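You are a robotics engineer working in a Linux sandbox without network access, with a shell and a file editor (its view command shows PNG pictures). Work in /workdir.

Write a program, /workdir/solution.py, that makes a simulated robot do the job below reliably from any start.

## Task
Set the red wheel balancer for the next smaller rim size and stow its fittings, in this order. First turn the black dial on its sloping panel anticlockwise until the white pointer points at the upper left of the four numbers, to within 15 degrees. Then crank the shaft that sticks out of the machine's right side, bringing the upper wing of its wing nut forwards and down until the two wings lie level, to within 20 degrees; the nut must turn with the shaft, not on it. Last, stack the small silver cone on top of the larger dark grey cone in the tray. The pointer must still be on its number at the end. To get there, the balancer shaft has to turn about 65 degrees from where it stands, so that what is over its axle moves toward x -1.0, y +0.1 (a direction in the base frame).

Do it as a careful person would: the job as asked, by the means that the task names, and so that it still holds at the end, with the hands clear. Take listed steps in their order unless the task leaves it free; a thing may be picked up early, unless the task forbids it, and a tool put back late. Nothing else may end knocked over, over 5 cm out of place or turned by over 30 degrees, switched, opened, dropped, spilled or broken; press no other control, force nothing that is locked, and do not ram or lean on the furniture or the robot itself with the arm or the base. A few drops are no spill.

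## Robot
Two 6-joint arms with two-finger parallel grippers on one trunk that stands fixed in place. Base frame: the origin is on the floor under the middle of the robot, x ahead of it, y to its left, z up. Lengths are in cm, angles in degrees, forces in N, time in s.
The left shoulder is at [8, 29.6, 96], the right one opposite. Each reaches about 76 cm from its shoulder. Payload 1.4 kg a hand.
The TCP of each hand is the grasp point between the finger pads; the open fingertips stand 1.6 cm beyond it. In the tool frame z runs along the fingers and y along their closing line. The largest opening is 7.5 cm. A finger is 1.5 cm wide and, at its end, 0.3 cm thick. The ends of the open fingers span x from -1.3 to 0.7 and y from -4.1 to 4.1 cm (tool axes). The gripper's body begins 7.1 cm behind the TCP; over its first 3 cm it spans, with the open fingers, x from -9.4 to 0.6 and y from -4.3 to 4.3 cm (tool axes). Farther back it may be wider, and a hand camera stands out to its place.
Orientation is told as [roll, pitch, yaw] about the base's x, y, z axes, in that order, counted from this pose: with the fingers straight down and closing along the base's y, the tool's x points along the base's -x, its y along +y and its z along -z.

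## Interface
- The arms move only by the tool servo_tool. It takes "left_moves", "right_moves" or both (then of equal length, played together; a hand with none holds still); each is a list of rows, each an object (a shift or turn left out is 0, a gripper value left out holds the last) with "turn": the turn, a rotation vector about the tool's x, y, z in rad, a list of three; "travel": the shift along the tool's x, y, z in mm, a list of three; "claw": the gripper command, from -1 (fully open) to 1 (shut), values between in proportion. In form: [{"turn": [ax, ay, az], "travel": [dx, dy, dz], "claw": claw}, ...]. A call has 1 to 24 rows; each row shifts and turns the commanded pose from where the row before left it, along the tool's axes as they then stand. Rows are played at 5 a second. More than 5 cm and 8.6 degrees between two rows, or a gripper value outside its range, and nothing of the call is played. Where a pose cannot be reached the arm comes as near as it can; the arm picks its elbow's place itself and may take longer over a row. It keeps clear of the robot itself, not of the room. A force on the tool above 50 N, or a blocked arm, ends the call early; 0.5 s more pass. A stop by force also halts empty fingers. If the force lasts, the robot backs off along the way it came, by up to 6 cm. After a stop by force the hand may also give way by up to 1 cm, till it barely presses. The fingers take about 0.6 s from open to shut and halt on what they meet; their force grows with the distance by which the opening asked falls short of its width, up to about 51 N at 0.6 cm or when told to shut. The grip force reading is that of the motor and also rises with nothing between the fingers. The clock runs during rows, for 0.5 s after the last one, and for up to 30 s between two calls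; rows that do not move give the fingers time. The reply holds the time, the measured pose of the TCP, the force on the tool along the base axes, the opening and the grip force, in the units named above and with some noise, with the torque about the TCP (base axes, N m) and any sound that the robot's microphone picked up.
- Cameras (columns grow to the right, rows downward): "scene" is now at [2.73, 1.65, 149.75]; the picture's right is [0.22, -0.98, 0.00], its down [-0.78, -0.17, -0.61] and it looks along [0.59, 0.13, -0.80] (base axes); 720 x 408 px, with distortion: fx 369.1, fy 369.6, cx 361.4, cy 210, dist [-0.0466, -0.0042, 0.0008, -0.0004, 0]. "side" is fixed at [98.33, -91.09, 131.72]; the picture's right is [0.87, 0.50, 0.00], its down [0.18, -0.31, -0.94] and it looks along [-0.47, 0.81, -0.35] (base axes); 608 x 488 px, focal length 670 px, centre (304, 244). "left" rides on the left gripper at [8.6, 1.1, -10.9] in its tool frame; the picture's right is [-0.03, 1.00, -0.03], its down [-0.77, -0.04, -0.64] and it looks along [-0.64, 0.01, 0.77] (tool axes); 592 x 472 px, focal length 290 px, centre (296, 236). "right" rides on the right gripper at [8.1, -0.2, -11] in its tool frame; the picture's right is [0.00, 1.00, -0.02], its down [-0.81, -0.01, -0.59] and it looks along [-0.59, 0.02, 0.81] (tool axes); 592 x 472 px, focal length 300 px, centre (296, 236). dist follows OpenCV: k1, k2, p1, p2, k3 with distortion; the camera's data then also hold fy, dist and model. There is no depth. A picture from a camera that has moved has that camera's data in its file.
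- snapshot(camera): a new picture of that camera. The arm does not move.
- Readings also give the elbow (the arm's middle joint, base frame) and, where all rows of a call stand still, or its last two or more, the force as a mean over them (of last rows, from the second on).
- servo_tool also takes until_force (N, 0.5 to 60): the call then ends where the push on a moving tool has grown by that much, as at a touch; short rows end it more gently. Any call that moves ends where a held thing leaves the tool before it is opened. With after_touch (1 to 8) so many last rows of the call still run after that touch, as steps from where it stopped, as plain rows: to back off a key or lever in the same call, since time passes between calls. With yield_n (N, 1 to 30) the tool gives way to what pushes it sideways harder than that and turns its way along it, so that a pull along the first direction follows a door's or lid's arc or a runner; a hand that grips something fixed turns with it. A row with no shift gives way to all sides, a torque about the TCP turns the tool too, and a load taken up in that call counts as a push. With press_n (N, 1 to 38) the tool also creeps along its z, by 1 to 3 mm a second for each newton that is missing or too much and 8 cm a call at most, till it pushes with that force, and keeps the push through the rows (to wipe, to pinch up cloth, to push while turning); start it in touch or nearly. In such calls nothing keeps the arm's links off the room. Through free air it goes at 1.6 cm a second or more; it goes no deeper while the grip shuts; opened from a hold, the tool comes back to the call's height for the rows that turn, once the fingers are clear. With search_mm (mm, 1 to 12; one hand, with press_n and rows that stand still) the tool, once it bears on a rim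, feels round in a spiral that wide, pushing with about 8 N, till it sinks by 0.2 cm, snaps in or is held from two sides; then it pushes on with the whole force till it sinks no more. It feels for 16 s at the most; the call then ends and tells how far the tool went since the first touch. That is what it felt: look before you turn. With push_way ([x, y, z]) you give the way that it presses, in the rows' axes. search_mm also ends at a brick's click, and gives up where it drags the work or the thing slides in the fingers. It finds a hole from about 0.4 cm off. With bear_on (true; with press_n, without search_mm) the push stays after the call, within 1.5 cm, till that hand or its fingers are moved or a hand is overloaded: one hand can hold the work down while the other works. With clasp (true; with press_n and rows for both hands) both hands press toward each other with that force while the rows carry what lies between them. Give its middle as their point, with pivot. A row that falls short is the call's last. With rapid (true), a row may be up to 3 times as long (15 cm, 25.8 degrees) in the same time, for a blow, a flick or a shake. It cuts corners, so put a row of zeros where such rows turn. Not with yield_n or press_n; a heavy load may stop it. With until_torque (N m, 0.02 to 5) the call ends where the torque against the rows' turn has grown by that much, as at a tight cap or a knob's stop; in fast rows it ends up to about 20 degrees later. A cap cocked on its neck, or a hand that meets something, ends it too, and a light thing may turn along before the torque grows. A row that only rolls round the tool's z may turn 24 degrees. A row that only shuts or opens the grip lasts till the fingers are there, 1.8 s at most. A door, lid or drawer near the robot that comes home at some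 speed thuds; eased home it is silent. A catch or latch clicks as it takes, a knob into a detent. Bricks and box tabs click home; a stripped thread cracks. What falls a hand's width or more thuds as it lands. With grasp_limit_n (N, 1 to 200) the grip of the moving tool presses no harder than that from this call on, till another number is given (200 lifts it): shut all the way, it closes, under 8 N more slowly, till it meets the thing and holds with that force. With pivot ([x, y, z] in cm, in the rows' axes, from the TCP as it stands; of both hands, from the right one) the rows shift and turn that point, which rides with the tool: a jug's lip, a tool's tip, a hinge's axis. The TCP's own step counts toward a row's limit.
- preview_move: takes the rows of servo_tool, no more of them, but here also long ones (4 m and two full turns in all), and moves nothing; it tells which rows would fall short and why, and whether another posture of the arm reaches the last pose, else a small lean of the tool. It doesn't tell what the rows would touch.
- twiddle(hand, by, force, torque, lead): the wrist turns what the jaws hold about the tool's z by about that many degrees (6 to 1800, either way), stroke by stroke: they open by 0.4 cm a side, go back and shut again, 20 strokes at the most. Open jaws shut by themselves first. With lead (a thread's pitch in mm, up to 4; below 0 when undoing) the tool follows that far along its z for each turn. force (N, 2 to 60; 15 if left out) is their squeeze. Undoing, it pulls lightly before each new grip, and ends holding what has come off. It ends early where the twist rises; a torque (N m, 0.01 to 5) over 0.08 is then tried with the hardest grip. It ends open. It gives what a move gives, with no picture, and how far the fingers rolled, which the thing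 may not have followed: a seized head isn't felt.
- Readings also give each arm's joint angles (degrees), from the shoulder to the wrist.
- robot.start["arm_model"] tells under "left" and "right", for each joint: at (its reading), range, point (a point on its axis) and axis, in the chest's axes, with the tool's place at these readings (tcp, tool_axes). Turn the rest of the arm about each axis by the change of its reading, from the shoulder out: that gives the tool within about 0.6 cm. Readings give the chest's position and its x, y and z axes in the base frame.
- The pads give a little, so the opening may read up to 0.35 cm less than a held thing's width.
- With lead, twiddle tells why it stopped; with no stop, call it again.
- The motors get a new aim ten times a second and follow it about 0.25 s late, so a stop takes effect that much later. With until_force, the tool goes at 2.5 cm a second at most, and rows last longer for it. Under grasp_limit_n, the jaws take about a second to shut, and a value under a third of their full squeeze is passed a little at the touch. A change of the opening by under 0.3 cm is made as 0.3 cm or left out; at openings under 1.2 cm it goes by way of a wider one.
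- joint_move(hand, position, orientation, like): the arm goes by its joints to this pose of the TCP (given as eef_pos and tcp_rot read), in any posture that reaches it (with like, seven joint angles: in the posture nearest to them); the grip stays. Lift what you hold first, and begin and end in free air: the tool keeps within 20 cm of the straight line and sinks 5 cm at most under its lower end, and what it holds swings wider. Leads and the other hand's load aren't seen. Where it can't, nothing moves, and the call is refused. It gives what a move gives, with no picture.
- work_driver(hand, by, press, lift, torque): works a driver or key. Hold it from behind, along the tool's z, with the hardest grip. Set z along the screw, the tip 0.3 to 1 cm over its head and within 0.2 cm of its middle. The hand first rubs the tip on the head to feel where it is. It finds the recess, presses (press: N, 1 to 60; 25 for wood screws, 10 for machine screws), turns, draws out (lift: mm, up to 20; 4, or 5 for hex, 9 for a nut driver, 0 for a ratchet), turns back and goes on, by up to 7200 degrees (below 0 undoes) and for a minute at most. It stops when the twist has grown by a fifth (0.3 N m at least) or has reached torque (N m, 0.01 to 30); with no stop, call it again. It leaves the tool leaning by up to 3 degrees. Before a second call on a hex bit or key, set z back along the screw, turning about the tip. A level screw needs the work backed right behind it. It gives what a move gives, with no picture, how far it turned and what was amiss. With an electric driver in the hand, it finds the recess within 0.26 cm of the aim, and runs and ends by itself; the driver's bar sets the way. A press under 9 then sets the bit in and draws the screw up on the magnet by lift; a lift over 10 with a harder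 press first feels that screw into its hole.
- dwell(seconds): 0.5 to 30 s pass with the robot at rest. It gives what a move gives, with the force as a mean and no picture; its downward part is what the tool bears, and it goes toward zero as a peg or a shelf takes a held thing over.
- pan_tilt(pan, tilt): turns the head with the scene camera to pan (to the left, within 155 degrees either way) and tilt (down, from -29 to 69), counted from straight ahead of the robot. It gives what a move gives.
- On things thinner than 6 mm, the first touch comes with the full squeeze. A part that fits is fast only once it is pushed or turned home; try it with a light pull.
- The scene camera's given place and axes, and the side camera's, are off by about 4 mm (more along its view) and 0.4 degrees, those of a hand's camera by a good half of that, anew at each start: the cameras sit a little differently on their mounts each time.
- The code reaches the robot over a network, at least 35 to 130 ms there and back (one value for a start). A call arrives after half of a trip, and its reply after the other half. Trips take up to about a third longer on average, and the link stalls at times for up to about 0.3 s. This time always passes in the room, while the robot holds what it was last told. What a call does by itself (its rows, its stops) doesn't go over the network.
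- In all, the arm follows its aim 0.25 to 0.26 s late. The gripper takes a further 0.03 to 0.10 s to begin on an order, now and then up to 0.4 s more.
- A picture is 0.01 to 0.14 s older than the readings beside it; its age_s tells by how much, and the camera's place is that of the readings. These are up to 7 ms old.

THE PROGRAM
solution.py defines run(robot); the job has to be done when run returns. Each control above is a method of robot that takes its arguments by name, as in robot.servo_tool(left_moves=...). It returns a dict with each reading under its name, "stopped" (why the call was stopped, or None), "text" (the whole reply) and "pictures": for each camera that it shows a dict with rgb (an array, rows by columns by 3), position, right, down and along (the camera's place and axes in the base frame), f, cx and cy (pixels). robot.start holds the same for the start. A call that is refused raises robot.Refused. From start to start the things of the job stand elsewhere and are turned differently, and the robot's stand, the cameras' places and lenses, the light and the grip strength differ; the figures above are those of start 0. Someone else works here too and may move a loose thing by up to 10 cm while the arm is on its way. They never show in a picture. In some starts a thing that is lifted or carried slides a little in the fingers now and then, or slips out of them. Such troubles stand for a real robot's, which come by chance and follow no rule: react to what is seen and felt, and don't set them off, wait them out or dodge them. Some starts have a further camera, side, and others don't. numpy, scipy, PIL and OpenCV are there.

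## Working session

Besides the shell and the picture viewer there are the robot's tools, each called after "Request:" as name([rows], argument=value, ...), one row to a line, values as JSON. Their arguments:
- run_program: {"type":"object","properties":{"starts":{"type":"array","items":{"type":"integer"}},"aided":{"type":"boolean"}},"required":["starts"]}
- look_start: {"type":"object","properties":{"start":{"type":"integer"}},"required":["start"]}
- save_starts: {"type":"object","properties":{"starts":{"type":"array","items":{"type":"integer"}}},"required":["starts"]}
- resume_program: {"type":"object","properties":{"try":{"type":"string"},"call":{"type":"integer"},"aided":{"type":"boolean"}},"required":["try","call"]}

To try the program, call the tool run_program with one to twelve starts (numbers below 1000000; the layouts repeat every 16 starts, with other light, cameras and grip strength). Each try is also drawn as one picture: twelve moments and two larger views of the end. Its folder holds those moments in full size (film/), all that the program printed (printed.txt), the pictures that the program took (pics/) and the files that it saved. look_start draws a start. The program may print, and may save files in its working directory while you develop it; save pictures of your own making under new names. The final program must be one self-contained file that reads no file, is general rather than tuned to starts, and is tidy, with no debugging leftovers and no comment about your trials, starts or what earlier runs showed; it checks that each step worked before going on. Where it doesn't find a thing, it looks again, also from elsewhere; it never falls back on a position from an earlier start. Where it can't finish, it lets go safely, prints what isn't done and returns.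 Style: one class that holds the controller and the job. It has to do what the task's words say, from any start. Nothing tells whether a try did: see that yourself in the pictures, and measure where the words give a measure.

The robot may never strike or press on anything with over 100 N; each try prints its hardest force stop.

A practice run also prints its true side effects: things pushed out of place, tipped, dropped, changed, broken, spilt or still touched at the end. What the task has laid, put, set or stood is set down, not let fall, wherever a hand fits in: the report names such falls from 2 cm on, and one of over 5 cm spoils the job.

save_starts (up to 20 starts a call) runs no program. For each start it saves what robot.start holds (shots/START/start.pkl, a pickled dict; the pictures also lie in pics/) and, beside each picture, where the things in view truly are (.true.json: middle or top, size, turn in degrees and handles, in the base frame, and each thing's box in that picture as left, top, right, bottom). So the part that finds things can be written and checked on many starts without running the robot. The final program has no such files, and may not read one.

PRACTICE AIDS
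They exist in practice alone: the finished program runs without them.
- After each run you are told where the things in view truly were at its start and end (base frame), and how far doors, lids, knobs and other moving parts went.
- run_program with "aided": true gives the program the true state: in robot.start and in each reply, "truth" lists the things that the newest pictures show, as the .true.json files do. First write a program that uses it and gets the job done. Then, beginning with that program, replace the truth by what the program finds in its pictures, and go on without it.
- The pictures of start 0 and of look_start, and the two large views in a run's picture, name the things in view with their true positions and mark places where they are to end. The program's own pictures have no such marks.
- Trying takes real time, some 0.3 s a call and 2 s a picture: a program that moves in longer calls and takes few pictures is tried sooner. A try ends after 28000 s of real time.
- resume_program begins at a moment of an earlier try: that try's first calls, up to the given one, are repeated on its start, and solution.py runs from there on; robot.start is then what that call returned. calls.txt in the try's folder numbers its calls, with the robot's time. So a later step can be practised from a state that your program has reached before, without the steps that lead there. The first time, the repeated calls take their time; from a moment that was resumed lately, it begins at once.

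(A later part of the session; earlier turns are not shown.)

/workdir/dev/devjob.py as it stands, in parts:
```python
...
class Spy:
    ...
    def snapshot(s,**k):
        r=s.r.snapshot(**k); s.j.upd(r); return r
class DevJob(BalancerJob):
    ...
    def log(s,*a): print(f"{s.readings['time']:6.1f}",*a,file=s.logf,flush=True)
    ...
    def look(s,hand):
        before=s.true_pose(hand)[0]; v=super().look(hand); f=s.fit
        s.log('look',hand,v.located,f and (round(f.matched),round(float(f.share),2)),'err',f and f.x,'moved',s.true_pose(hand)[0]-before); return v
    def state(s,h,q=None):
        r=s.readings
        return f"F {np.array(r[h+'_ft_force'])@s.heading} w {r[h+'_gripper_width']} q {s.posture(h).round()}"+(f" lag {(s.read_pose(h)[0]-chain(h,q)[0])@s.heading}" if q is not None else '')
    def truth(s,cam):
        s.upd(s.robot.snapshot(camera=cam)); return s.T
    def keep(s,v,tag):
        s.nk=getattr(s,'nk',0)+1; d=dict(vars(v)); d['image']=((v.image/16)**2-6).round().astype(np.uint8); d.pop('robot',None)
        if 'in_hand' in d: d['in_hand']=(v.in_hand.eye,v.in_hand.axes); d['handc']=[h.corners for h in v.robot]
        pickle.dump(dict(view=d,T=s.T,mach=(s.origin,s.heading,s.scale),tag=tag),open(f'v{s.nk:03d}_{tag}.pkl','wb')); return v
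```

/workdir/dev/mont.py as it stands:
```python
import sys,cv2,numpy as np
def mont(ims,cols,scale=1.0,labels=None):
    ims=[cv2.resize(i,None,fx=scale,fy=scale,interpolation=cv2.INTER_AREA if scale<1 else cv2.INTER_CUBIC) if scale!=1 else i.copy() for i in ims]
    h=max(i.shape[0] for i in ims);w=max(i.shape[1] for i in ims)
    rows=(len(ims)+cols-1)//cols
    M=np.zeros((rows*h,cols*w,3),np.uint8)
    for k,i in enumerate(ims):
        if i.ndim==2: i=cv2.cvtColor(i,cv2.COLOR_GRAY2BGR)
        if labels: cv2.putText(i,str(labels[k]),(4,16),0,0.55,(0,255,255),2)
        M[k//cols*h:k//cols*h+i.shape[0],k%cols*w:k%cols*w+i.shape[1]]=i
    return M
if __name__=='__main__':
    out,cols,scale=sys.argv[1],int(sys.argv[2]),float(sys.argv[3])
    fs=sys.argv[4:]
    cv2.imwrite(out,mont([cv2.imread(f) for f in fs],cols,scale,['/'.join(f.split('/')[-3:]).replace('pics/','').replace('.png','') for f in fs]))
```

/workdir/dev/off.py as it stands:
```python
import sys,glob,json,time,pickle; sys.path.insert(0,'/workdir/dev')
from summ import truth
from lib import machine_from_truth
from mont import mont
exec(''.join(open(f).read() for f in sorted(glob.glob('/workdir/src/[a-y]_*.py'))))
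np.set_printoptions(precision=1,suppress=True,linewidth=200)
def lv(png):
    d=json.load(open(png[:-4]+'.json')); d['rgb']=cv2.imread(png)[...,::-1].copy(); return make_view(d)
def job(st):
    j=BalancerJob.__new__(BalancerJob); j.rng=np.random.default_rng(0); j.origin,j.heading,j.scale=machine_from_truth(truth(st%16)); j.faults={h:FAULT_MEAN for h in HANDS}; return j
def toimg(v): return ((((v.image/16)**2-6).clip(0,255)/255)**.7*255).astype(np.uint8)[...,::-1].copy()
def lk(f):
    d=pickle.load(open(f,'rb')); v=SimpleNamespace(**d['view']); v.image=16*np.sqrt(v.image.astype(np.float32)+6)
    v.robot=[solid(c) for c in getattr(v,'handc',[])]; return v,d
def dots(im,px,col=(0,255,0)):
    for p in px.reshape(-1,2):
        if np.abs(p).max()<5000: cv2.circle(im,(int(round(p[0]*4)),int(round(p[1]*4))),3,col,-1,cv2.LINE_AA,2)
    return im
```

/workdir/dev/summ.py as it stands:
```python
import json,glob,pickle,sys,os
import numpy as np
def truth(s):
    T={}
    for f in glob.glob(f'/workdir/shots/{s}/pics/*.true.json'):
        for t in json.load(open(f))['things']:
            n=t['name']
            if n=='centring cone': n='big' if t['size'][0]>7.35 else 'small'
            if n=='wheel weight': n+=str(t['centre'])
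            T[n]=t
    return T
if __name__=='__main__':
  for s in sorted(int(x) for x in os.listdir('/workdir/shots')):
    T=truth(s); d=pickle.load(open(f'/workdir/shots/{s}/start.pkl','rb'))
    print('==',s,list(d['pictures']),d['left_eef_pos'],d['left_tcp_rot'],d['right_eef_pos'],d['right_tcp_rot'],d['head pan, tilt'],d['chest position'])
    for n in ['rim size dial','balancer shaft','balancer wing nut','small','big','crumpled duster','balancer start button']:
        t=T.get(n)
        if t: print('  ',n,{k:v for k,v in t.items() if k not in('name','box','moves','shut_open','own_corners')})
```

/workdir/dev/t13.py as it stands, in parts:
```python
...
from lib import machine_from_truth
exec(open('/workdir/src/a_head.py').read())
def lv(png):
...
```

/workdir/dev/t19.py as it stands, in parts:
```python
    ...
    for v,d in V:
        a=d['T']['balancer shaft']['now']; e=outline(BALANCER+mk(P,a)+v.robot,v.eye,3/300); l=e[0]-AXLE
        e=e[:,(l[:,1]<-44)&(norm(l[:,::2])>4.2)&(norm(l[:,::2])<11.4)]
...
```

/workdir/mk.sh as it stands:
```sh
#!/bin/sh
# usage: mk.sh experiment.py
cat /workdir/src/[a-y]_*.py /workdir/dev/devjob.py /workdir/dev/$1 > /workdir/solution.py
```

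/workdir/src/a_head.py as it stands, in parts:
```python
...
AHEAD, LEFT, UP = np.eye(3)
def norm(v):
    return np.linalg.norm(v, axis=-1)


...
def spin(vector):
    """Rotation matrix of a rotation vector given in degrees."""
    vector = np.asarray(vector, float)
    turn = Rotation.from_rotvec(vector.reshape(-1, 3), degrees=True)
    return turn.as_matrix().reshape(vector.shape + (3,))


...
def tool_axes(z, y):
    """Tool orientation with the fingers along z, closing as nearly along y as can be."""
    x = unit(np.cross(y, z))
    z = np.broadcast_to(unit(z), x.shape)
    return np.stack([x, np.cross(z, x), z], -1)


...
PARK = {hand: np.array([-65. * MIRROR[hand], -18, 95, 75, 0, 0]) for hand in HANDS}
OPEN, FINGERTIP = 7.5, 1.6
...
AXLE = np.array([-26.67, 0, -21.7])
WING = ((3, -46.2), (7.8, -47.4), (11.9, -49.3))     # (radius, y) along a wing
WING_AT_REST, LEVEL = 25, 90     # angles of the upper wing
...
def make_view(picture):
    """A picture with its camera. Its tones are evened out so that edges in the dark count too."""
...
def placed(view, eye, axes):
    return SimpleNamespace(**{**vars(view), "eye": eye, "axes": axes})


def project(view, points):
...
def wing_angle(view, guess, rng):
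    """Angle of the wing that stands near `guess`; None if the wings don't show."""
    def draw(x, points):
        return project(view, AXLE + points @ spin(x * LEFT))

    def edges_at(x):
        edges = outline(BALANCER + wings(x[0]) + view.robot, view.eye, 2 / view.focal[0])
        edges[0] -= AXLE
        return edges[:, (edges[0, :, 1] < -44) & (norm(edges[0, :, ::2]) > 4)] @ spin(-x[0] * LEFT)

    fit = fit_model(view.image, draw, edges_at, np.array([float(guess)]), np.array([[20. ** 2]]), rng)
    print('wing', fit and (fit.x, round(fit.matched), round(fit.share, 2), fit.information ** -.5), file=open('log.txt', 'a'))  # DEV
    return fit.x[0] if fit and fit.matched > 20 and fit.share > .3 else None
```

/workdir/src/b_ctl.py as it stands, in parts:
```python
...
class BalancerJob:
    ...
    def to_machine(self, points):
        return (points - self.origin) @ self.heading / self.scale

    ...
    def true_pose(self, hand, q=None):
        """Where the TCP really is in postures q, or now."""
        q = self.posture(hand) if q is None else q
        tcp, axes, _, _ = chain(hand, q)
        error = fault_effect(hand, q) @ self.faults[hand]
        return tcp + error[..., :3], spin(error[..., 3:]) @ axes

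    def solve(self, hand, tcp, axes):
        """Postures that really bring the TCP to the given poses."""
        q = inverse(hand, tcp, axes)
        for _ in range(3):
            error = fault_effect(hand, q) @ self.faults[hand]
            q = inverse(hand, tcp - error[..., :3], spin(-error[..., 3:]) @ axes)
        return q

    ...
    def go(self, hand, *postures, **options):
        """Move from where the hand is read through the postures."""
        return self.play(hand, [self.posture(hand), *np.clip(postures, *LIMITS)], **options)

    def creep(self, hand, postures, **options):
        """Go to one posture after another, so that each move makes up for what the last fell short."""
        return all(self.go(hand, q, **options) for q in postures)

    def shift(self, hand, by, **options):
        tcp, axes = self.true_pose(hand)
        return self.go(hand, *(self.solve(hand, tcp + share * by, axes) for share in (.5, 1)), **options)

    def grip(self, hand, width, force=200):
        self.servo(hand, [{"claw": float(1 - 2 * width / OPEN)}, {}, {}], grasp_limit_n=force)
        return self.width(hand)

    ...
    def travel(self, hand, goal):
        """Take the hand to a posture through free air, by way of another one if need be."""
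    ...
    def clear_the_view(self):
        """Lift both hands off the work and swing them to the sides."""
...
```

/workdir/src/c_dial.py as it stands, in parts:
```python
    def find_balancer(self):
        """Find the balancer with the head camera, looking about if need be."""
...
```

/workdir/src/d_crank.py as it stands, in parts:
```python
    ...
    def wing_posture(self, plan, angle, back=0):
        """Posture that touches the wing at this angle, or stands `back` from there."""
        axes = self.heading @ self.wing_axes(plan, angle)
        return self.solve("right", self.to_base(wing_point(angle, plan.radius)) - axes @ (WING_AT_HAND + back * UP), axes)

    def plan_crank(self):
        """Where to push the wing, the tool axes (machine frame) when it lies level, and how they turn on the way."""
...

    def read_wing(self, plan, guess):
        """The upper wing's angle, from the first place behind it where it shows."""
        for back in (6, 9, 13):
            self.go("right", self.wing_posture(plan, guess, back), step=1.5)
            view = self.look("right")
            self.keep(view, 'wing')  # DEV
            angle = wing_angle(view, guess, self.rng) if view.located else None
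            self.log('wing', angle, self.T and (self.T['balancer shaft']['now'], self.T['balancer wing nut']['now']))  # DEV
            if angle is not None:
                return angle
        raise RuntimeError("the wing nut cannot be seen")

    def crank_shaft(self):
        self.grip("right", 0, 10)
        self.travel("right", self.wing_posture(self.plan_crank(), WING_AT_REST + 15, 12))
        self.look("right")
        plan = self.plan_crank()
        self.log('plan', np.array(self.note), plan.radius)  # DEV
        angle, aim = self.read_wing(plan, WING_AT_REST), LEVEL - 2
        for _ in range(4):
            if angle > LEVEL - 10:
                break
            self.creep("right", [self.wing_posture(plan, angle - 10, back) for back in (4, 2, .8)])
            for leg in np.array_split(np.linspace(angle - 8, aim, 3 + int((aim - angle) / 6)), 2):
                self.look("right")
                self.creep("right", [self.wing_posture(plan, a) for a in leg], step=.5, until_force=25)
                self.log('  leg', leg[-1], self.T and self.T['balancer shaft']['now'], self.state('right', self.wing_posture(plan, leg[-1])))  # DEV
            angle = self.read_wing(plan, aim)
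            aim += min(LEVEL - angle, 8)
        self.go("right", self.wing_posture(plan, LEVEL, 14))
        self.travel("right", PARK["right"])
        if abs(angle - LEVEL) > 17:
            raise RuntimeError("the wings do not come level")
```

```bash
cd /workdir && python - <<'E'
s=open('src/a_head.py').read()
s=s.replace("WING = ((3, -46.2), (7.8, -47.4), (11.9, -49.3)) ","WING = ((3, -46.4), (7.3, -47.45), (11.9, -49.3))")
s=s.replace("return project(view, AXLE + points @ spin(x * LEFT))","return project(view, AXLE + points @ spin(x[..., :1] * LEFT)) + x[..., None, 1:]")
s=s.replace("np.array([float(guess)]), np.array([[20. ** 2]]), rng)","np.array([guess, 0., 0]), np.diag([25., 3, 3]) ** 2, rng)")
s=s.replace(", fit.information ** -.5)",")")
open('src/a_head.py','w').write(s)
E
cat > dev/t20.py <<'E'
from off import *
import os
rng=np.random.default_rng(0)
for f in sorted(glob.glob(sys.argv[1])):
    v,d=lk(f); open('log.txt','w').close(); r=[wing_angle(v,g,rng) for g in (25,88)]
    print(f[-26:],d['T']['balancer shaft']['now'],[x and round(x) for x in r],open('log.txt').read().replace('\n',' ').replace('np.float64','').replace('array','').replace('wing ',''))
os.remove('log.txt')
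E
python dev/t20.py 'runs/015_*/v*.pkl'
```

```text
/015_start11/v001_wing.pkl 25.0 [25, 25] (([25. ,  0.4, -0.2]), 60, (0.82)) (([25. ,  0.5,  0.2]), 65, (0.86)) 
/015_start11/v002_wing.pkl 91.6 [None, None] None (([95.6,  1. , -1.8]), 49, (0.28)) 
/015_start11/v003_wing.pkl 91.6 [None, 92] None (([91.9, -0.8, -0. ]), 97, (0.55)) 
/015_start11/v004_wing.pkl 91.6 [None, 93] None (([92.5,  1.6, -0. ]), 94, (0.61)) 
/015_start14/v001_wing.pkl 25.0 [24, 24] (([24. ,  1.9, -0.4]), 81, (0.87)) (([23.9,  1.8, -0.3]), 83, (0.89)) 
/015_start14/v002_wing.pkl 85.3 [None, None] None (([81.6,  4.4,  1.2]), 57, (0.27)) 
/015_start14/v003_wing.pkl 85.3 [None, 82] None (([81.9, -3.9, -1.9]), 69, (0.34)) 
/015_start14/v004_wing.pkl 85.3 [None, 85] (([ 86.1,  -1.4, -11.3]), 51, (0.3)) (([85.2, -2. ,  0.7]), 92, (0.52)) 
s/015_start3/v001_wing.pkl 25.0 [25, 25] (([25. , -0.6, -0.5]), 103, (0.59)) (([24.8, -1. , -0.6]), 106, (0.6)) 
s/015_start3/v002_wing.pkl 39.0 [39, 40] (([39. , -1.1,  1.3]), 55, (0.53)) (([39.8, -7.7,  9.1]), 47, (0.44)) 
s/015_start3/v003_wing.pkl 39.0 [42, 39] (([41.8,  5.8,  3.7]), 52, (0.53)) (([39.1,  0.7,  1.3]), 51, (0.53)) 
s/015_start3/v004_wing.pkl 39.1 [42, 39] (([41.7,  6. ,  2.3]), 54, (0.57)) (([ 39.4, -13.5,   2.6]), 46, (0.45)) 
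s/015_start3/v005_wing.pkl 39.0 [39, 38] (([38.9, -0.7,  0.3]), 57, (0.53)) (([38.3,  1.9,  0.7]), 54, (0.53)) 
s/015_start3/v006_wing.pkl 38.1 [37, 38] (([37.1, -1.5, -1.4]), 87, (0.62)) (([37.9,  0.5,  0.2]), 86, (0.61)) 
s/015_start8/v001_wing.pkl 25.0 [26, 26] (([25.6,  0.6,  1.3]), 81, (0.51)) (([25.7,  0.6,  1.4]), 81, (0.51)) 
s/015_start8/v002_wing.pkl 40.9 [41, 41] (([40.8, -4.1,  1. ]), 58, (0.57)) (([41. , -3.5,  1.8]), 53, (0.52)) 
s/015_start8/v003_wing.pkl 40.8 [41, 41] (([40.8, -2.4, -0.1]), 51, (0.5)) (([41.1, -1.8,  0.2]), 51, (0.5)) 
s/015_start8/v004_wing.pkl 40.9 [41, 43] (([41.1, -2. ,  0. ]), 51, (0.5)) (([43.3,  3.4,  3. ]), 60, (0.61)) 
s/015_start8/v005_wing.pkl 40.9 [41, 41] (([41. , -2.6,  0.8]), 52, (0.59)) (([41. , -2.8,  0.6]), 50, (0.58)) 
```

```bash
cd /workdir && python - <<'E'
s=open('src/d_crank.py').read()
a=s.index('    def read_wing')
s=s[:a]+'''    def read_wing(self, plan, guess):
        """The upper wing's angle, from the first place over it where it shows."""
        for back in (10, 14, 7):
            self.go("right", self.wing_posture(plan, np.clip(guess, 35, 75), back), step=1.5)
            view = self.look("right")
            self.keep(view, 'wing')  # DEV
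            angle = wing_angle(view, guess, self.rng)
            self.log('wing', angle, self.T and (self.T['balancer shaft']['now'], self.T['balancer wing nut']['now']))  # DEV
            if angle is not None:
                return angle
        raise RuntimeError("the wing nut cannot be seen")

    def push_wing(self, plan, angle, aim):
        """Push the wing from one angle to the other, or till it resists, and back off. Returns how far the hand got."""
        self.creep("right", [self.wing_posture(plan, angle - 10, back) for back in (5, 3, 1.5)])
        self.look("right")
        for angle in np.linspace(angle - 10, aim, 3 + int((aim - angle) / 4)):
            free = self.go("right", self.wing_posture(plan, angle), step=.5, until_force=14)
            self.log('  push', round(angle), self.T and self.T['balancer shaft']['now'], self.state('right', self.wing_posture(plan, angle)))  # DEV
            if not free or norm(self.readings["right_ft_force"]) > 16:
                break
        self.shift("right", -3 * self.true_pose("right")[1][:, 2], step=1)
        return angle

    def crank_shaft(self):
        self.grip("right", 0, 10)
        self.travel("right", self.wing_posture(self.plan_crank(), 40, 13))
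        self.look("right")
        plan = self.plan_crank()
        self.log('plan', np.array(self.note), plan.radius)  # DEV
        self.travel("right", self.wing_posture(plan, 40, 12))
        angle, aim, stalls = self.read_wing(plan, WING_AT_REST), LEVEL - 3, 0
        while angle < LEVEL - 10 and stalls < 2:
            before, reached = angle, self.push_wing(plan, angle, aim)
            angle = self.read_wing(plan, reached)
            stalls += angle < before + 4
            if reached == aim:
                aim += 6
        self.travel("right", PARK["right"])
        if abs(angle - LEVEL) > 18:
            raise RuntimeError(f"the wings stay {abs(angle - LEVEL):.0f} degrees from level and are not forced")
'''
open('src/d_crank.py','w').write(s)
E
cat > dev/x3.py <<'E'
def run(robot):
    j=DevJob(robot); j.clear_the_view(); j.find_balancer(); h='left'
    def tr(tag,q=None):
        T=j.truth('scene'); j.log(tag,[(T[n]['centre'],T[n].get('tilt')) for n in('small','big')],j.true_pose(h)[0],j.state(h,q))
    def head(tag):
        v=make_view(j.robot.snapshot(camera='scene')['pictures']['scene']); j.keep(placed(v,j.to_machine(v.eye),j.heading.T@v.axes),tag)
    head('head')
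    T=j.T; S=np.array([*T['small']['centre'][:2],T['small']['foot_top_z'][0]]); B=np.array([*T['big']['centre'][:2],T['big']['foot_top_z'][1]])
    A=j.heading@tool_axes(-UP,LEFT); Q=lambda p,z:j.solve(h,p+(z+FINGERTIP)*UP,A)
    j.grip(h,7.5); j.travel(h,Q((S+B)/2,12)); j.keep(j.look(h),'mid')
    j.creep(h,[Q(S,z) for z in (9,7,6)]); j.keep(j.look(h),'over')
    j.creep(h,[Q(S,z) for z in (4.5,3.2,2.2,1.2)]); j.keep(j.look(h),'in'); tr('in',Q(S,1.2))
    j.grip(h,0,25); tr('grip')
    j.creep(h,[Q(S,z) for z in (3,5,6)],step=1); j.keep(j.look(h),'up'); tr('up',Q(S,6))
    j.creep(h,[Q(B+(S-B)*[k,k,0],2.2) for k in (.6,.3,.1,0)],step=1); j.keep(j.look(h),'there'); tr('there',Q(B,2.2))
    for z in (1.7,1.3,1.0): j.go(h,Q(B,z)); tr(z,Q(B,z))
    j.grip(h,7.5); tr('open'); j.creep(h,[Q(B,z) for z in (3,5,8)],step=1); j.keep(j.look(h),'done'); tr('done')
    j.travel(h,PARK[h]); head('end')
E
./mk.sh x3.py; python - <<'E'
import sys; sys.path.insert(0,'dev')
from off import *
for s in range(16):
    T=truth(s); j=job(s); print(s,round(j.scale,3),[(j.to_machine(np.array([*T[n]['centre'][:2],T[n]['foot_top_z'][0]])),(np.array(T[n]['size'])/j.scale).round(2).tolist()[1:],T[n]['tilt']) for n in ('small','big') if n in T], [j.solve('left',np.array(T[n]['centre'])+z*UP,j.heading@tool_axes(-UP,LEFT)).round()[[2,3,5]] for n,z in (('small',1),('small',10),('big',10)) if n in T])
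E
```

```text
0 0.921 [(array([-35.1,   7. ,  -6.7]), [7.17, 3.48], 0), (array([-35. ,  -9.2,  -6.7]), [8.8, 4.02], 0)] [array([102.,  46.,  -1.]), array([90., 64., -1.]), array([ 80.,  68., -22.])]
1 0.943 [(array([-35.2,   7.1,  -6.7]), [7.11, 3.5], 0), (array([-34. ,  -5.4,  -6.7]), [8.7, 3.93], 0)] [array([96., 50., -5.]), array([83., 69., -5.]), array([ 69.,  74., -20.])]
2 1.03 [(array([-33. ,  -4.4,  -6.7]), [8.83, 4.08], 0)] [array([ 14., 110.,  -6.])]
3 1.012 [(array([-35.1,   7. ,  -6.7]), [7.22, 3.46], 0), (array([-34.1,  -6.4,  -6.7]), [8.8, 3.95], 0)] [array([14., 96., 22.]), array([ 14., 104.,  22.]), array([ 14., 105.,   8.])]
4 1.019 [(array([-35.2,   7. ,  -6.7]), [7.16, 3.53], 0), (array([-34. ,  -7.1,  -6.7]), [8.73, 4.02], 0)] [array([14., 94., 22.]), array([ 14., 103.,  22.]), array([ 14., 104.,   7.])]
5 1.003 [(array([-31.4,  -3.9,  -6.7]), [9.08, 4.09], 1)] [array([ 14., 102., -27.])]
6 1.012 [(array([-35.2,   7.1,  -6.7]), [7.01, 3.36], 0), (array([-33.2,  -4.5,  -6.7]), [8.49, 3.85], 0)] [array([57., 77., -0.]), array([ 14., 108.,  -0.]), array([ 14., 106., -14.])]
7 1.012 [(array([-35.2,   7.1,  -6.7]), [7.02, 3.46], 0), (array([-33.3,  -8.6,  -6.7]), [8.6, 3.95], 0)] [array([14., 96., 29.]), array([ 14., 104.,  29.]), array([ 14., 106.,  12.])]
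8 1.023 [(array([-35.1,   7. ,  -6.7]), [7.13, 3.52], 0), (array([-34.7,  -4.2,  -6.7]), [8.8, 4.01], 0)] [array([14., 96., 28.]), array([ 14., 104.,  28.]), array([ 14., 106.,  16.])]
9 0.906 [(array([-35.3,   7. ,  -6.7]), [7.17, 3.53], 0), (array([-33.8,  -4.3,  -6.7]), [8.72, 3.97], 0)] [array([14., 84., 45.]), array([14., 93., 45.]), array([14., 95., 37.])]
10 0.896 [(array([-35.2,   7.1,  -6.8]), [7.48, 3.57], 0), (array([-32.8,  -6.6,  -6.8]), [9.15, 4.13], 1)] [array([91., 47., -1.]), array([81., 64., -1.]), array([ 63.,  72., -17.])]
11 1.016 [(array([-35.1,   7.1,  -6.7]), [7.19, 3.45], 0), (array([-31.1,  -8.4,  -6.8]), [8.76, 3.94], 1)] [array([55., 78., -6.]), array([ 14., 109.,  -6.]), array([ 14., 105., -22.])]
12 1.013 [(array([-35.2,   7. ,  -6.7]), [7.01, 3.36], 0), (array([-32.4,  -8.8,  -6.7]), [8.59, 3.85], 0)] [array([64., 73., -9.]), array([33., 98., -9.]), array([ 14., 104., -26.])]
13 0.922 [(array([-35.2,   7. ,  -6.7]), [7.27, 3.47], 0), (array([-33. ,  -9.1,  -6.7]), [8.9, 4.02], 0)] [array([65., 63., -5.]), array([47., 83., -5.]), array([ 14.,  98., -21.])]
14 1.031 [(array([-30.9,  -7.7,  -6.8]), [9.02, 4.07], 1)] [array([ 14., 100.,  -6.])]
15 0.926 [(array([-35.1,   7. ,  -6.8]), [7.13, 3.46], 0), (array([-34.6,  -3.9,  -6.8]), [8.75, 4.0], 0)] [array([87., 52., -7.]), array([75., 69., -7.]), array([ 63.,  75., -19.])]
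```

Request:
run_program(starts=[0,2,7,14], aided=true)

```text
start 0: the program ran to its end; ended at 61 s after 49 calls; force stops 0; side effects: none; picture: runs/017_start0/film.png
truly, at the start (base frame, cm): rim size dial middle [70.3, 19.2, 86.3], turned to 160.0 degrees (shut 0.0, open 240.0); balancer shaft middle [44.6, -12.2, 65.4], turned to 25.0 degrees (shut 0.0, open 360.0); centring cone middle [39.2, 27.6, 80.8], turned -93.0 degrees; centring cone middle [38.4, 12.7, 81.0], turned 82.0 degrees; wheel weight middle [30.3, 30.3, 79.6], turned 104.0 degrees; wheel weight middle [30.2, 17.1, 79.6], turned -62.0 degrees; crumpled duster middle [52.1, 24.0, 82.0], its own corners [[42.3, 33.5, 79.3], [44.5, 13.3, 79.3], [61.9, 15.4, 80.6], [58.8, 35.6, 79.3]], 53% lying open; wheel weight middle [30.6, 44.3, 79.6], turned -83.0 degrees; spanner middle [38.0, 48.2, 79.5], turned -94.0 degrees; weights bag middle [54.4, 44.9, 80.4]; wheel weight middle [30.6, 57.4, 79.6], turned -95.0 degrees; balancer wing nut middle [44.1, -21.8, 65.4], turned to -0.0 degrees (shut 0.0, open 180.0); balancer start button middle [68.6, 9.3, 84.7], slid to -0.0 (shut 0.0, open 0.6)
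truly, at the end (base frame, cm): rim size dial middle [70.3, 19.2, 86.3], turned to 160.0 degrees (shut 0.0, open 240.0); balancer shaft middle [44.6, -12.2, 65.4], turned to 25.0 degrees (shut 0.0, open 360.0); centring cone middle [39.1, 27.4, 80.8], turned -93.0 degrees; centring cone middle [38.4, 12.7, 81.0], turned 82.0 degrees; wheel weight middle [30.6, 57.4, 79.6], turned -95.0 degrees; wheel weight middle [30.6, 44.3, 79.6], turned -83.0 degrees; spanner middle [38.0, 48.2, 79.5], turned -94.0 degrees; wheel weight middle [30.3, 30.3, 79.6], turned 104.0 degrees
truly, parts that move: rim size dial turns from 0 (shut) to 240 (open) degrees: 160 at the start, 160 to 160 on the way, 160 at the end; balancer shaft turns from 0 (shut) to 360 (open) degrees: 25 at the start, 25 to 25 on the way, 25 at the end; balancer wing nut turns from 0 (shut) to 180 (open) degrees: -0 at the start, -0 to -0 on the way, -0 at the end; balancer start button slides from 0 (shut) to 6 (open) mm: -0 at the start, -0 to -0 on the way, -0 at the end; balancer calibrate button slides from 0 (shut) to 6 (open) mm: -0 at the start, -0 to -0 on the way, -0 at the end

start 2: the program ran to its end; ended at 51 s after 50 calls; force stops 0; side effects: cone tipped; picture: runs/017_start2/film.png
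truly, at the start (base frame, cm): rim size dial middle [80.8, 31.4, 97.8], turned to 160.0 degrees (shut 0.0, open 240.0); balancer shaft middle [55.1, -6.0, 74.4], turned to 25.0 degrees (shut 0.0, open 360.0); centring cone middle [45.4, 37.9, 91.6], turned -88.0 degrees; centring cone middle [47.9, 26.1, 91.9], turned 13.0 degrees; wheel weight middle [34.9, 40.4, 90.3], turned -72.0 degrees; wheel weight middle [35.6, 54.3, 90.2], turned -83.0 degrees; balancer wing nut middle [55.4, -16.8, 74.4], turned to 0.0 degrees (shut 0.0, open 180.0); spanner middle [42.3, 60.8, 90.2], turned -86.0 degrees; wheel weight middle [35.6, 25.7, 90.3], turned -54.0 degrees; wheel weight middle [33.5, 69.4, 90.3], turned -93.0 degrees; crumpled duster middle [60.1, 34.9, 93.1], its own corners [[48.5, 44.9, 90.0], [52.8, 21.8, 90.0], [70.7, 25.0, 89.9], [66.2, 47.9, 89.9]], 49% lying open; weights bag middle [60.6, 58.6, 91.2]
truly, at the end (base frame, cm): rim size dial middle [80.8, 31.4, 97.8], turned to 160.0 degrees (shut 0.0, open 240.0); balancer shaft middle [55.1, -6.0, 74.4], turned to 25.0 degrees (shut 0.0, open 360.0); centring cone middle [61.4, 24.0, 91.8], turned -115.0 degrees; centring cone middle [47.9, 26.1, 91.9], turned 13.0 degrees; crumpled duster middle [60.0, 34.1, 93.0], its own corners [[48.9, 44.7, 90.0], [53.5, 21.3, 90.1], [71.2, 25.2, 89.9], [65.0, 46.0, 89.9]], 50% lying open; wheel weight middle [35.6, 25.7, 90.3], turned -54.0 degrees; balancer start button middle [79.8, 20.2, 96.0], slid to -0.0 (shut 0.0, open 0.6); wheel weight middle [34.9, 40.4, 90.3], turned -72.0 degrees; balancer calibrate button middle [85.1, 20.3, 100.8], slid to -0.0 (shut 0.0, open 0.6); weights bag middle [60.6, 58.6, 91.2]; wheel weight middle [35.6, 54.3, 90.2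], turned -83.0 degrees; spanner middle [42.3, 60.8, 90.2], turned -86.0 degrees
truly, parts that move: rim size dial turns from 0 (shut) to 240 (open) degrees: 160 at the start, 160 to 160 on the way, 160 at the end; balancer shaft turns from 0 (shut) to 360 (open) degrees: 25 at the start, 25 to 25 on the way, 25 at the end; balancer wing nut turns from 0 (shut) to 180 (open) degrees: 0 at the start, 0 to 0 on the way, 0 at the end; balancer start button slides from 0 (shut) to 6 (open) mm: -0 at the start, -0 to -0 on the way, -0 at the end; balancer calibrate button slides from 0 (shut) to 6 (open) mm: -0 at the start, -0 to -0 on the way, -0 at the end

start 7: the program ran to its end; ended at 52 s after 50 calls; force stops 0; side effects: cone tipped; picture: runs/017_start7/film.png
truly, at the start (base frame, cm): rim size dial middle [77.9, -4.3, 95.7], turned to 160.0 degrees (shut 0.0, open 240.0); balancer shaft middle [34.9, -15.7, 72.8], turned to 25.0 degrees (shut 0.0, open 360.0); centring cone middle [55.7, 23.2, 89.7], turned -129.0 degrees; centring cone middle [47.1, 9.7, 89.9], turned 69.0 degrees; wheel weight middle [39.2, 20.5, 88.3], turned -98.0 degrees; wheel weight middle [48.6, 30.0, 88.4], turned -115.0 degrees; balancer wing nut middle [28.2, -23.9, 72.8], turned to 0.0 degrees (shut 0.0, open 180.0); wheel weight middle [59.4, 43.0, 88.3], turned -124.0 degrees; balancer start button middle [70.0, -12.0, 93.9], slid to -0.0 (shut 0.0, open 0.6); balancer calibrate button middle [74.1, -15.3, 98.7], slid to -0.0 (shut 0.0, open 0.6); crumpled duster middle [65.0, 11.6, 90.9], its own corners [[62.8, 26.4, 88.0], [51.3, 6.4, 88.1], [67.9, -2.3, 89.5], [78.1, 17.8, 88.0]], 53% lying open; spanner middle [68.5, 42.8, 88.3], turned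 -125.0 degrees; wheel weight middle [67.4, 55.2, 88.3], turned -124.0 degrees
truly, at the end (base frame, cm): rim size dial middle [77.9, -4.3, 95.7], turned to 160.0 degrees (shut 0.0, open 240.0); balancer shaft middle [34.9, -15.7, 72.8], turned to 25.0 degrees (shut 0.0, open 360.0); centring cone middle [51.7, 7.1, 91.8], turned -125.0 degrees; centring cone middle [47.0, 9.7, 89.9], turned 69.0 degrees; crumpled duster middle [65.1, 11.6, 91.0], its own corners [[62.9, 26.6, 88.2], [51.3, 6.6, 88.0], [68.1, -2.4, 89.5], [78.3, 18.0, 88.0]], 54% lying open; wheel weight middle [39.2, 20.5, 88.3], turned -98.0 degrees; wheel weight middle [48.6, 30.0, 88.4], turned -115.0 degrees; balancer start button middle [70.0, -12.0, 93.9], slid to -0.0 (shut 0.0, open 0.6); balancer calibrate button middle [74.1, -15.3, 98.7], slid to -0.0 (shut 0.0, open 0.6); weights bag middle [80.4, 28.8, 89.3]; wheel weight middle [59.4, 43.0, 88.3], turned -124.0 degrees; spanner middle [68.5, 42.8, 88.3], turned -125.0 degrees
truly, parts that move: rim size dial turns from 0 (shut) to 240 (open) degrees: 160 at the start, 160 to 160 on the way, 160 at the end; balancer shaft turns from 0 (shut) to 360 (open) degrees: 25 at the start, 25 to 25 on the way, 25 at the end; balancer wing nut turns from 0 (shut) to 180 (open) degrees: 0 at the start, 0 to 0 on the way, 0 at the end; balancer start button slides from 0 (shut) to 6 (open) mm: -0 at the start, -0 to -0 on the way, -0 at the end; balancer calibrate button slides from 0 (shut) to 6 (open) mm: -0 at the start, -0 to -0 on the way, -0 at the end

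start 14: the program ran to its end; ended at 70 s after 52 calls; force stops 3, the hardest at 61 N; side effects: none; picture: runs/017_start14/film.png
truly, at the start (base frame, cm): rim size dial middle [68.1, -37.3, 95.9], turned to 160.0 degrees (shut 0.0, open 240.0); balancer shaft middle [22.9, -42.1, 72.5], turned to 25.0 degrees (shut 0.0, open 360.0); centring cone middle [49.9, -6.1, 89.8], turned -138.0 degrees; centring cone middle [41.5, -19.6, 90.2], turned 119.0 degrees; wheel weight middle [34.4, -7.4, 88.4], turned 74.0 degrees; wheel weight middle [55.9, 12.7, 88.4], turned -122.0 degrees; wheel weight middle [44.1, 4.7, 88.4], turned -118.0 degrees; wheel weight middle [67.2, 23.4, 88.4], turned -140.0 degrees; crumpled duster middle [57.1, -19.3, 91.0], its own corners [[57.5, -4.0, 88.1], [42.3, -22.6, 88.0], [56.9, -34.0, 88.1], [71.3, -15.3, 88.1]], 51% lying open; balancer wing nut middle [14.9, -49.3, 72.5], turned to 0.0 degrees (shut 0.0, open 180.0); spanner middle [65.4, 11.3, 88.3], turned -136.0 degrees; balancer start button middle [58.9, -43.8, 94.1], slid to -0.0 (shut 0.0, open 0.6); balancer calibrate button middle [62.5, -47.7, 98.9], slid to -0.0 (shut 0.0, open 0.6)
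truly, at the end (base frame, cm): rim size dial middle [68.1, -37.3, 95.9], turned to 160.0 degrees (shut 0.0, open 240.0); balancer shaft middle [22.9, -42.1, 72.5], turned to 25.0 degrees (shut 0.0, open 360.0); centring cone middle [49.9, -6.1, 89.8], turned -138.0 degrees; centring cone middle [41.5, -19.6, 90.2], turned 119.0 degrees
truly, parts that move: rim size dial turns from 0 (shut) to 240 (open) degrees: 160 at the start, 160 to 160 on the way, 160 at the end; balancer shaft turns from 0 (shut) to 360 (open) degrees: 25 at the start, 25 to 25 on the way, 25 at the end; balancer wing nut turns from 0 (shut) to 180 (open) degrees: 0 at the start, 0 to 0 on the way, 0 at the end; balancer start button slides from 0 (shut) to 6 (open) mm: -0 at the start, -0 to -0 on the way, -0 at the end; balancer calibrate button slides from 0 (shut) to 6 (open) mm: -0 at the start, -0 to -0 on the way, -0 at the end
```

```bash
cd /workdir && for d in runs/016_*; do echo $d; cut -c1-230 $d/log.txt; done
```

```text
runs/016_*cut: 'runs/016_*/log.txt': No such file or directory
```

```bash
cd /workdir && for d in runs/017_start0 runs/017_start7; do echo $d; grep -v '>>' $d/log.txt | cut -c1-200; done; cat > dev/t21.py <<'E'
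from off import *
ims=[]
for f in sys.argv[3:]:
    v,d=lk(f); im=toimg(v)
    if im.shape[1]>600:
        c=project(v,np.array([-33,0,-5.])).astype(int); im=cv2.resize(im[max(c[1]-59,0):c[1]+59,c[0]-74:c[0]+74],None,fx=4,fy=4,interpolation=cv2.INTER_CUBIC)
    ims.append(im)
cv2.imwrite('/workdir/view/m1.png',mont(ims,int(sys.argv[1]),float(sys.argv[2]),[f[9:-4] for f in sys.argv[3:]]))
E
python dev/t21.py 4 .72 runs/017_start0/v00[1-5]* runs/017_start7/v00[12]* runs/017_start14/v001*
```

```text
runs/017_start0
  24.3 look left True (125, 0.7) err [ 0.5  0.6  0.4 -0.2  2.5  1.6] moved [0.6 0.5 0.8]
  28.2 look left False (59, 0.9) err [ 0.2 -0.2  0.5 -1.   2.2  1.6] moved [-0. -0. -0.]
  32.5 look left False (31, 0.71) err [ 0.1  0.   0.5 -1.   2.   1.2] moved [-0. -0. -0.]
  32.5 in [([39.2, 27.6, 80.8], 0), ([38.4, 12.7, 81.0], 0)] [39.2 27.6 82. ] F [-0.3 -0.2  2.2] w 7.5 q [ -5.  29. 106.  43.   1.  -0.] lag [-0.  0.  0.]
  34.5 grip [([39.2, 27.4, 80.8], 0), ([38.4, 12.7, 81.0], 0)] [39.2 27.7 82. ] F [0.4 0.5 2.7] w 6.5 q [ -5.  29. 106.  43.   1.  -0.]
  38.7 STOP stopped in row 4 (left hand): the held thing left the tool; the commanded pose is now the measured one
  38.7 look left True (74, 0.83) err [ 0.4  0.3  0.9 -1.   2.5  1.4] moved [ 0.1 -0.1  0.4]
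  38.7 up [([39.1, 27.4, 80.8], 0), ([38.4, 12.7, 81.0], 0)] [39.1 27.5 85.9] F [3.3 0.4 0.2] w 0.0 q [ -5.  26. 102.  50.   1.  -1.] lag [-0.1 -0.1 -0.9]
  45.9 look left True (121, 0.85) err [0.7 0.8 0.5 0.5 2.6 1.6] moved [ 0.1  0.1 -0.2]
  45.9 there [([39.1, 27.4, 80.8], 0), ([38.4, 12.7, 81.0], 0)] [38.6 12.7 86.5] F [-5.8  2.7 -0.9] w 0.0 q [-27.  32.  90.  56.   1. -22.] lag [ 0.2 -0.  -0.2]
  47.4 1.7 [([39.1, 27.4, 80.8], 0), ([38.4, 12.7, 81.0], 0)] [38.6 12.6 86.3] F [1.8 1.1 0.4] w 0.0 q [-27.  32.  91.  55.   1. -22.] lag [ 0.2 -0.   0.1]
  48.5 1.3 [([39.1, 27.4, 80.8], 0), ([38.4, 12.7, 81.0], 0)] [38.2 12.8 85.6] F [ 1.1 -0.5  1. ] w 0.0 q [-28.  32.  93.  53.   1. -23.] lag [-0.2  0.1 -0.2]
  49.6 1.0 [([39.1, 27.4, 80.8], 0), ([38.4, 12.7, 81.0], 0)] [38.3 12.7 85.4] F [-1.6  1.3  0.2] w 0.0 q [-28.  32.  93.  52.   1. -23.] lag [-0.1 -0.  -0.1]
  51.4 open [([39.1, 27.4, 80.8], 0), ([38.4, 12.7, 81.0], 0)] [38.4 12.7 85.4] F [0.7 0.2 0.4] w 7.5 q [-27.  32.  93.  52.   1. -23.]
  55.9 look left True (184, 0.84) err [0.6 0.7 0.4 0.8 2.6 1.5] moved [-0.1 -0.  -0. ]
  55.9 done [([39.1, 27.4, 80.8], 0), ([38.4, 12.7, 81.0], 0)] [38.3 12.7 92.5] F [ 0.2 -0.1 -2.2] w 7.5 q [-27.  28.  82.  67.   1. -23.]
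runs/017_start7
  23.0 look left True (138, 0.79) err [ 0.6 -0.2 -0.   2.2  0.4 -0.8] moved [ 0.6 -0.2  0.8]
  26.6 look left False None err None moved [-0.  0. -0.]
  30.6 look left False None err None moved [-0.  0. -0.]
  30.6 in [([55.7, 23.2, 89.7], 0), ([47.1, 9.7, 89.9], 0)] [56.2 23.1 89.7] F [ 0.9 -0.3  6.1] w 7.5 q [-10.  67.  19.  85.  -2.  28.] lag [2.9 1.6 0.1]
  32.1 grip [([55.7, 23.2, 89.7], 0), ([47.1, 9.7, 89.9], 0)] [56.1 23.  89.7] F [0.9 0.8 2.8] w 7.11 q [-10.  67.  18.  86.  -2.  28.]
  35.6 look left False None err None moved [-0.  0. -0.]
  35.6 up [([55.7, 23.3, 90.1], 1), ([47.1, 9.7, 89.9], 0)] [56.2 23.1 90.3] F [ 1.8  1.5 -6. ] w 7.11 q [-10.  69.  14.  88.  -1.  28.] lag [ 4.2  2.4 -3.1]
  43.0 look left True (67, 0.78) err [ 0.3  0.1 -0.6  1.6 -0.2 -0.9] moved [ 0.1  0.2 -0.2]
  43.0 there [([50.9, 8.0, 94.0], 6), ([47.1, 9.7, 89.9], 0)] [51.5  7.8 94.1] F [ 1.4  1.9 -2.9] w 7.11 q [-27.  60.  21.  84.  -1.  11.] lag [ 5.8  1.5 -0.9]
  44.3 1.7 [([50.8, 7.8, 94.0], 6), ([47.1, 9.7, 89.9], 0)] [51.4  7.5 94.1] F [ 0.8  0.4 -3.7] w 7.11 q [-27.  61.  20.  85.  -1.  11.] lag [ 5.6  1.2 -0.5]
  45.3 1.3 [([50.8, 7.8, 94.0], 6), ([47.1, 9.7, 89.9], 0)] [51.4  7.5 94.1] F [ 0.8  0.4 -3.8] w 7.11 q [-27.  61.  20.  85.  -1.  11.] lag [ 5.5  1.2 -0.2]
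  46.3 1.0 [([50.8, 7.6, 93.8], 4), ([47.1, 9.7, 89.9], 0)] [51.4  7.5 93.9] F [ 4.2  0.5 -1.9] w 7.11 q [-27.  61.  21.  84.  -2.  11.] lag [ 5.4  1.1 -0.1]
  47.5 open [([51.7, 7.1, 91.8], 49), ([47.0, 9.7, 89.9], 0)] [51.5  7.4 95. ] F [-0.7  0.5 -0.6] w 7.5 q [-27.  60.  18.  85.  -2.  11.]
  51.2 look left True (115, 0.72) err [ 0.3  0.1 -0.4  1.7  0.  -0.6] moved [-0.2  0.  -0. ]
  51.2 done [([51.7, 7.1, 91.8], 49), ([47.0, 9.7, 89.9], 0)] [51.1  7.6 99.3] F [ 0.4  0.7 -1.7] w 7.5 q [-27.  57.  16.  87.  -2.  11.]
```

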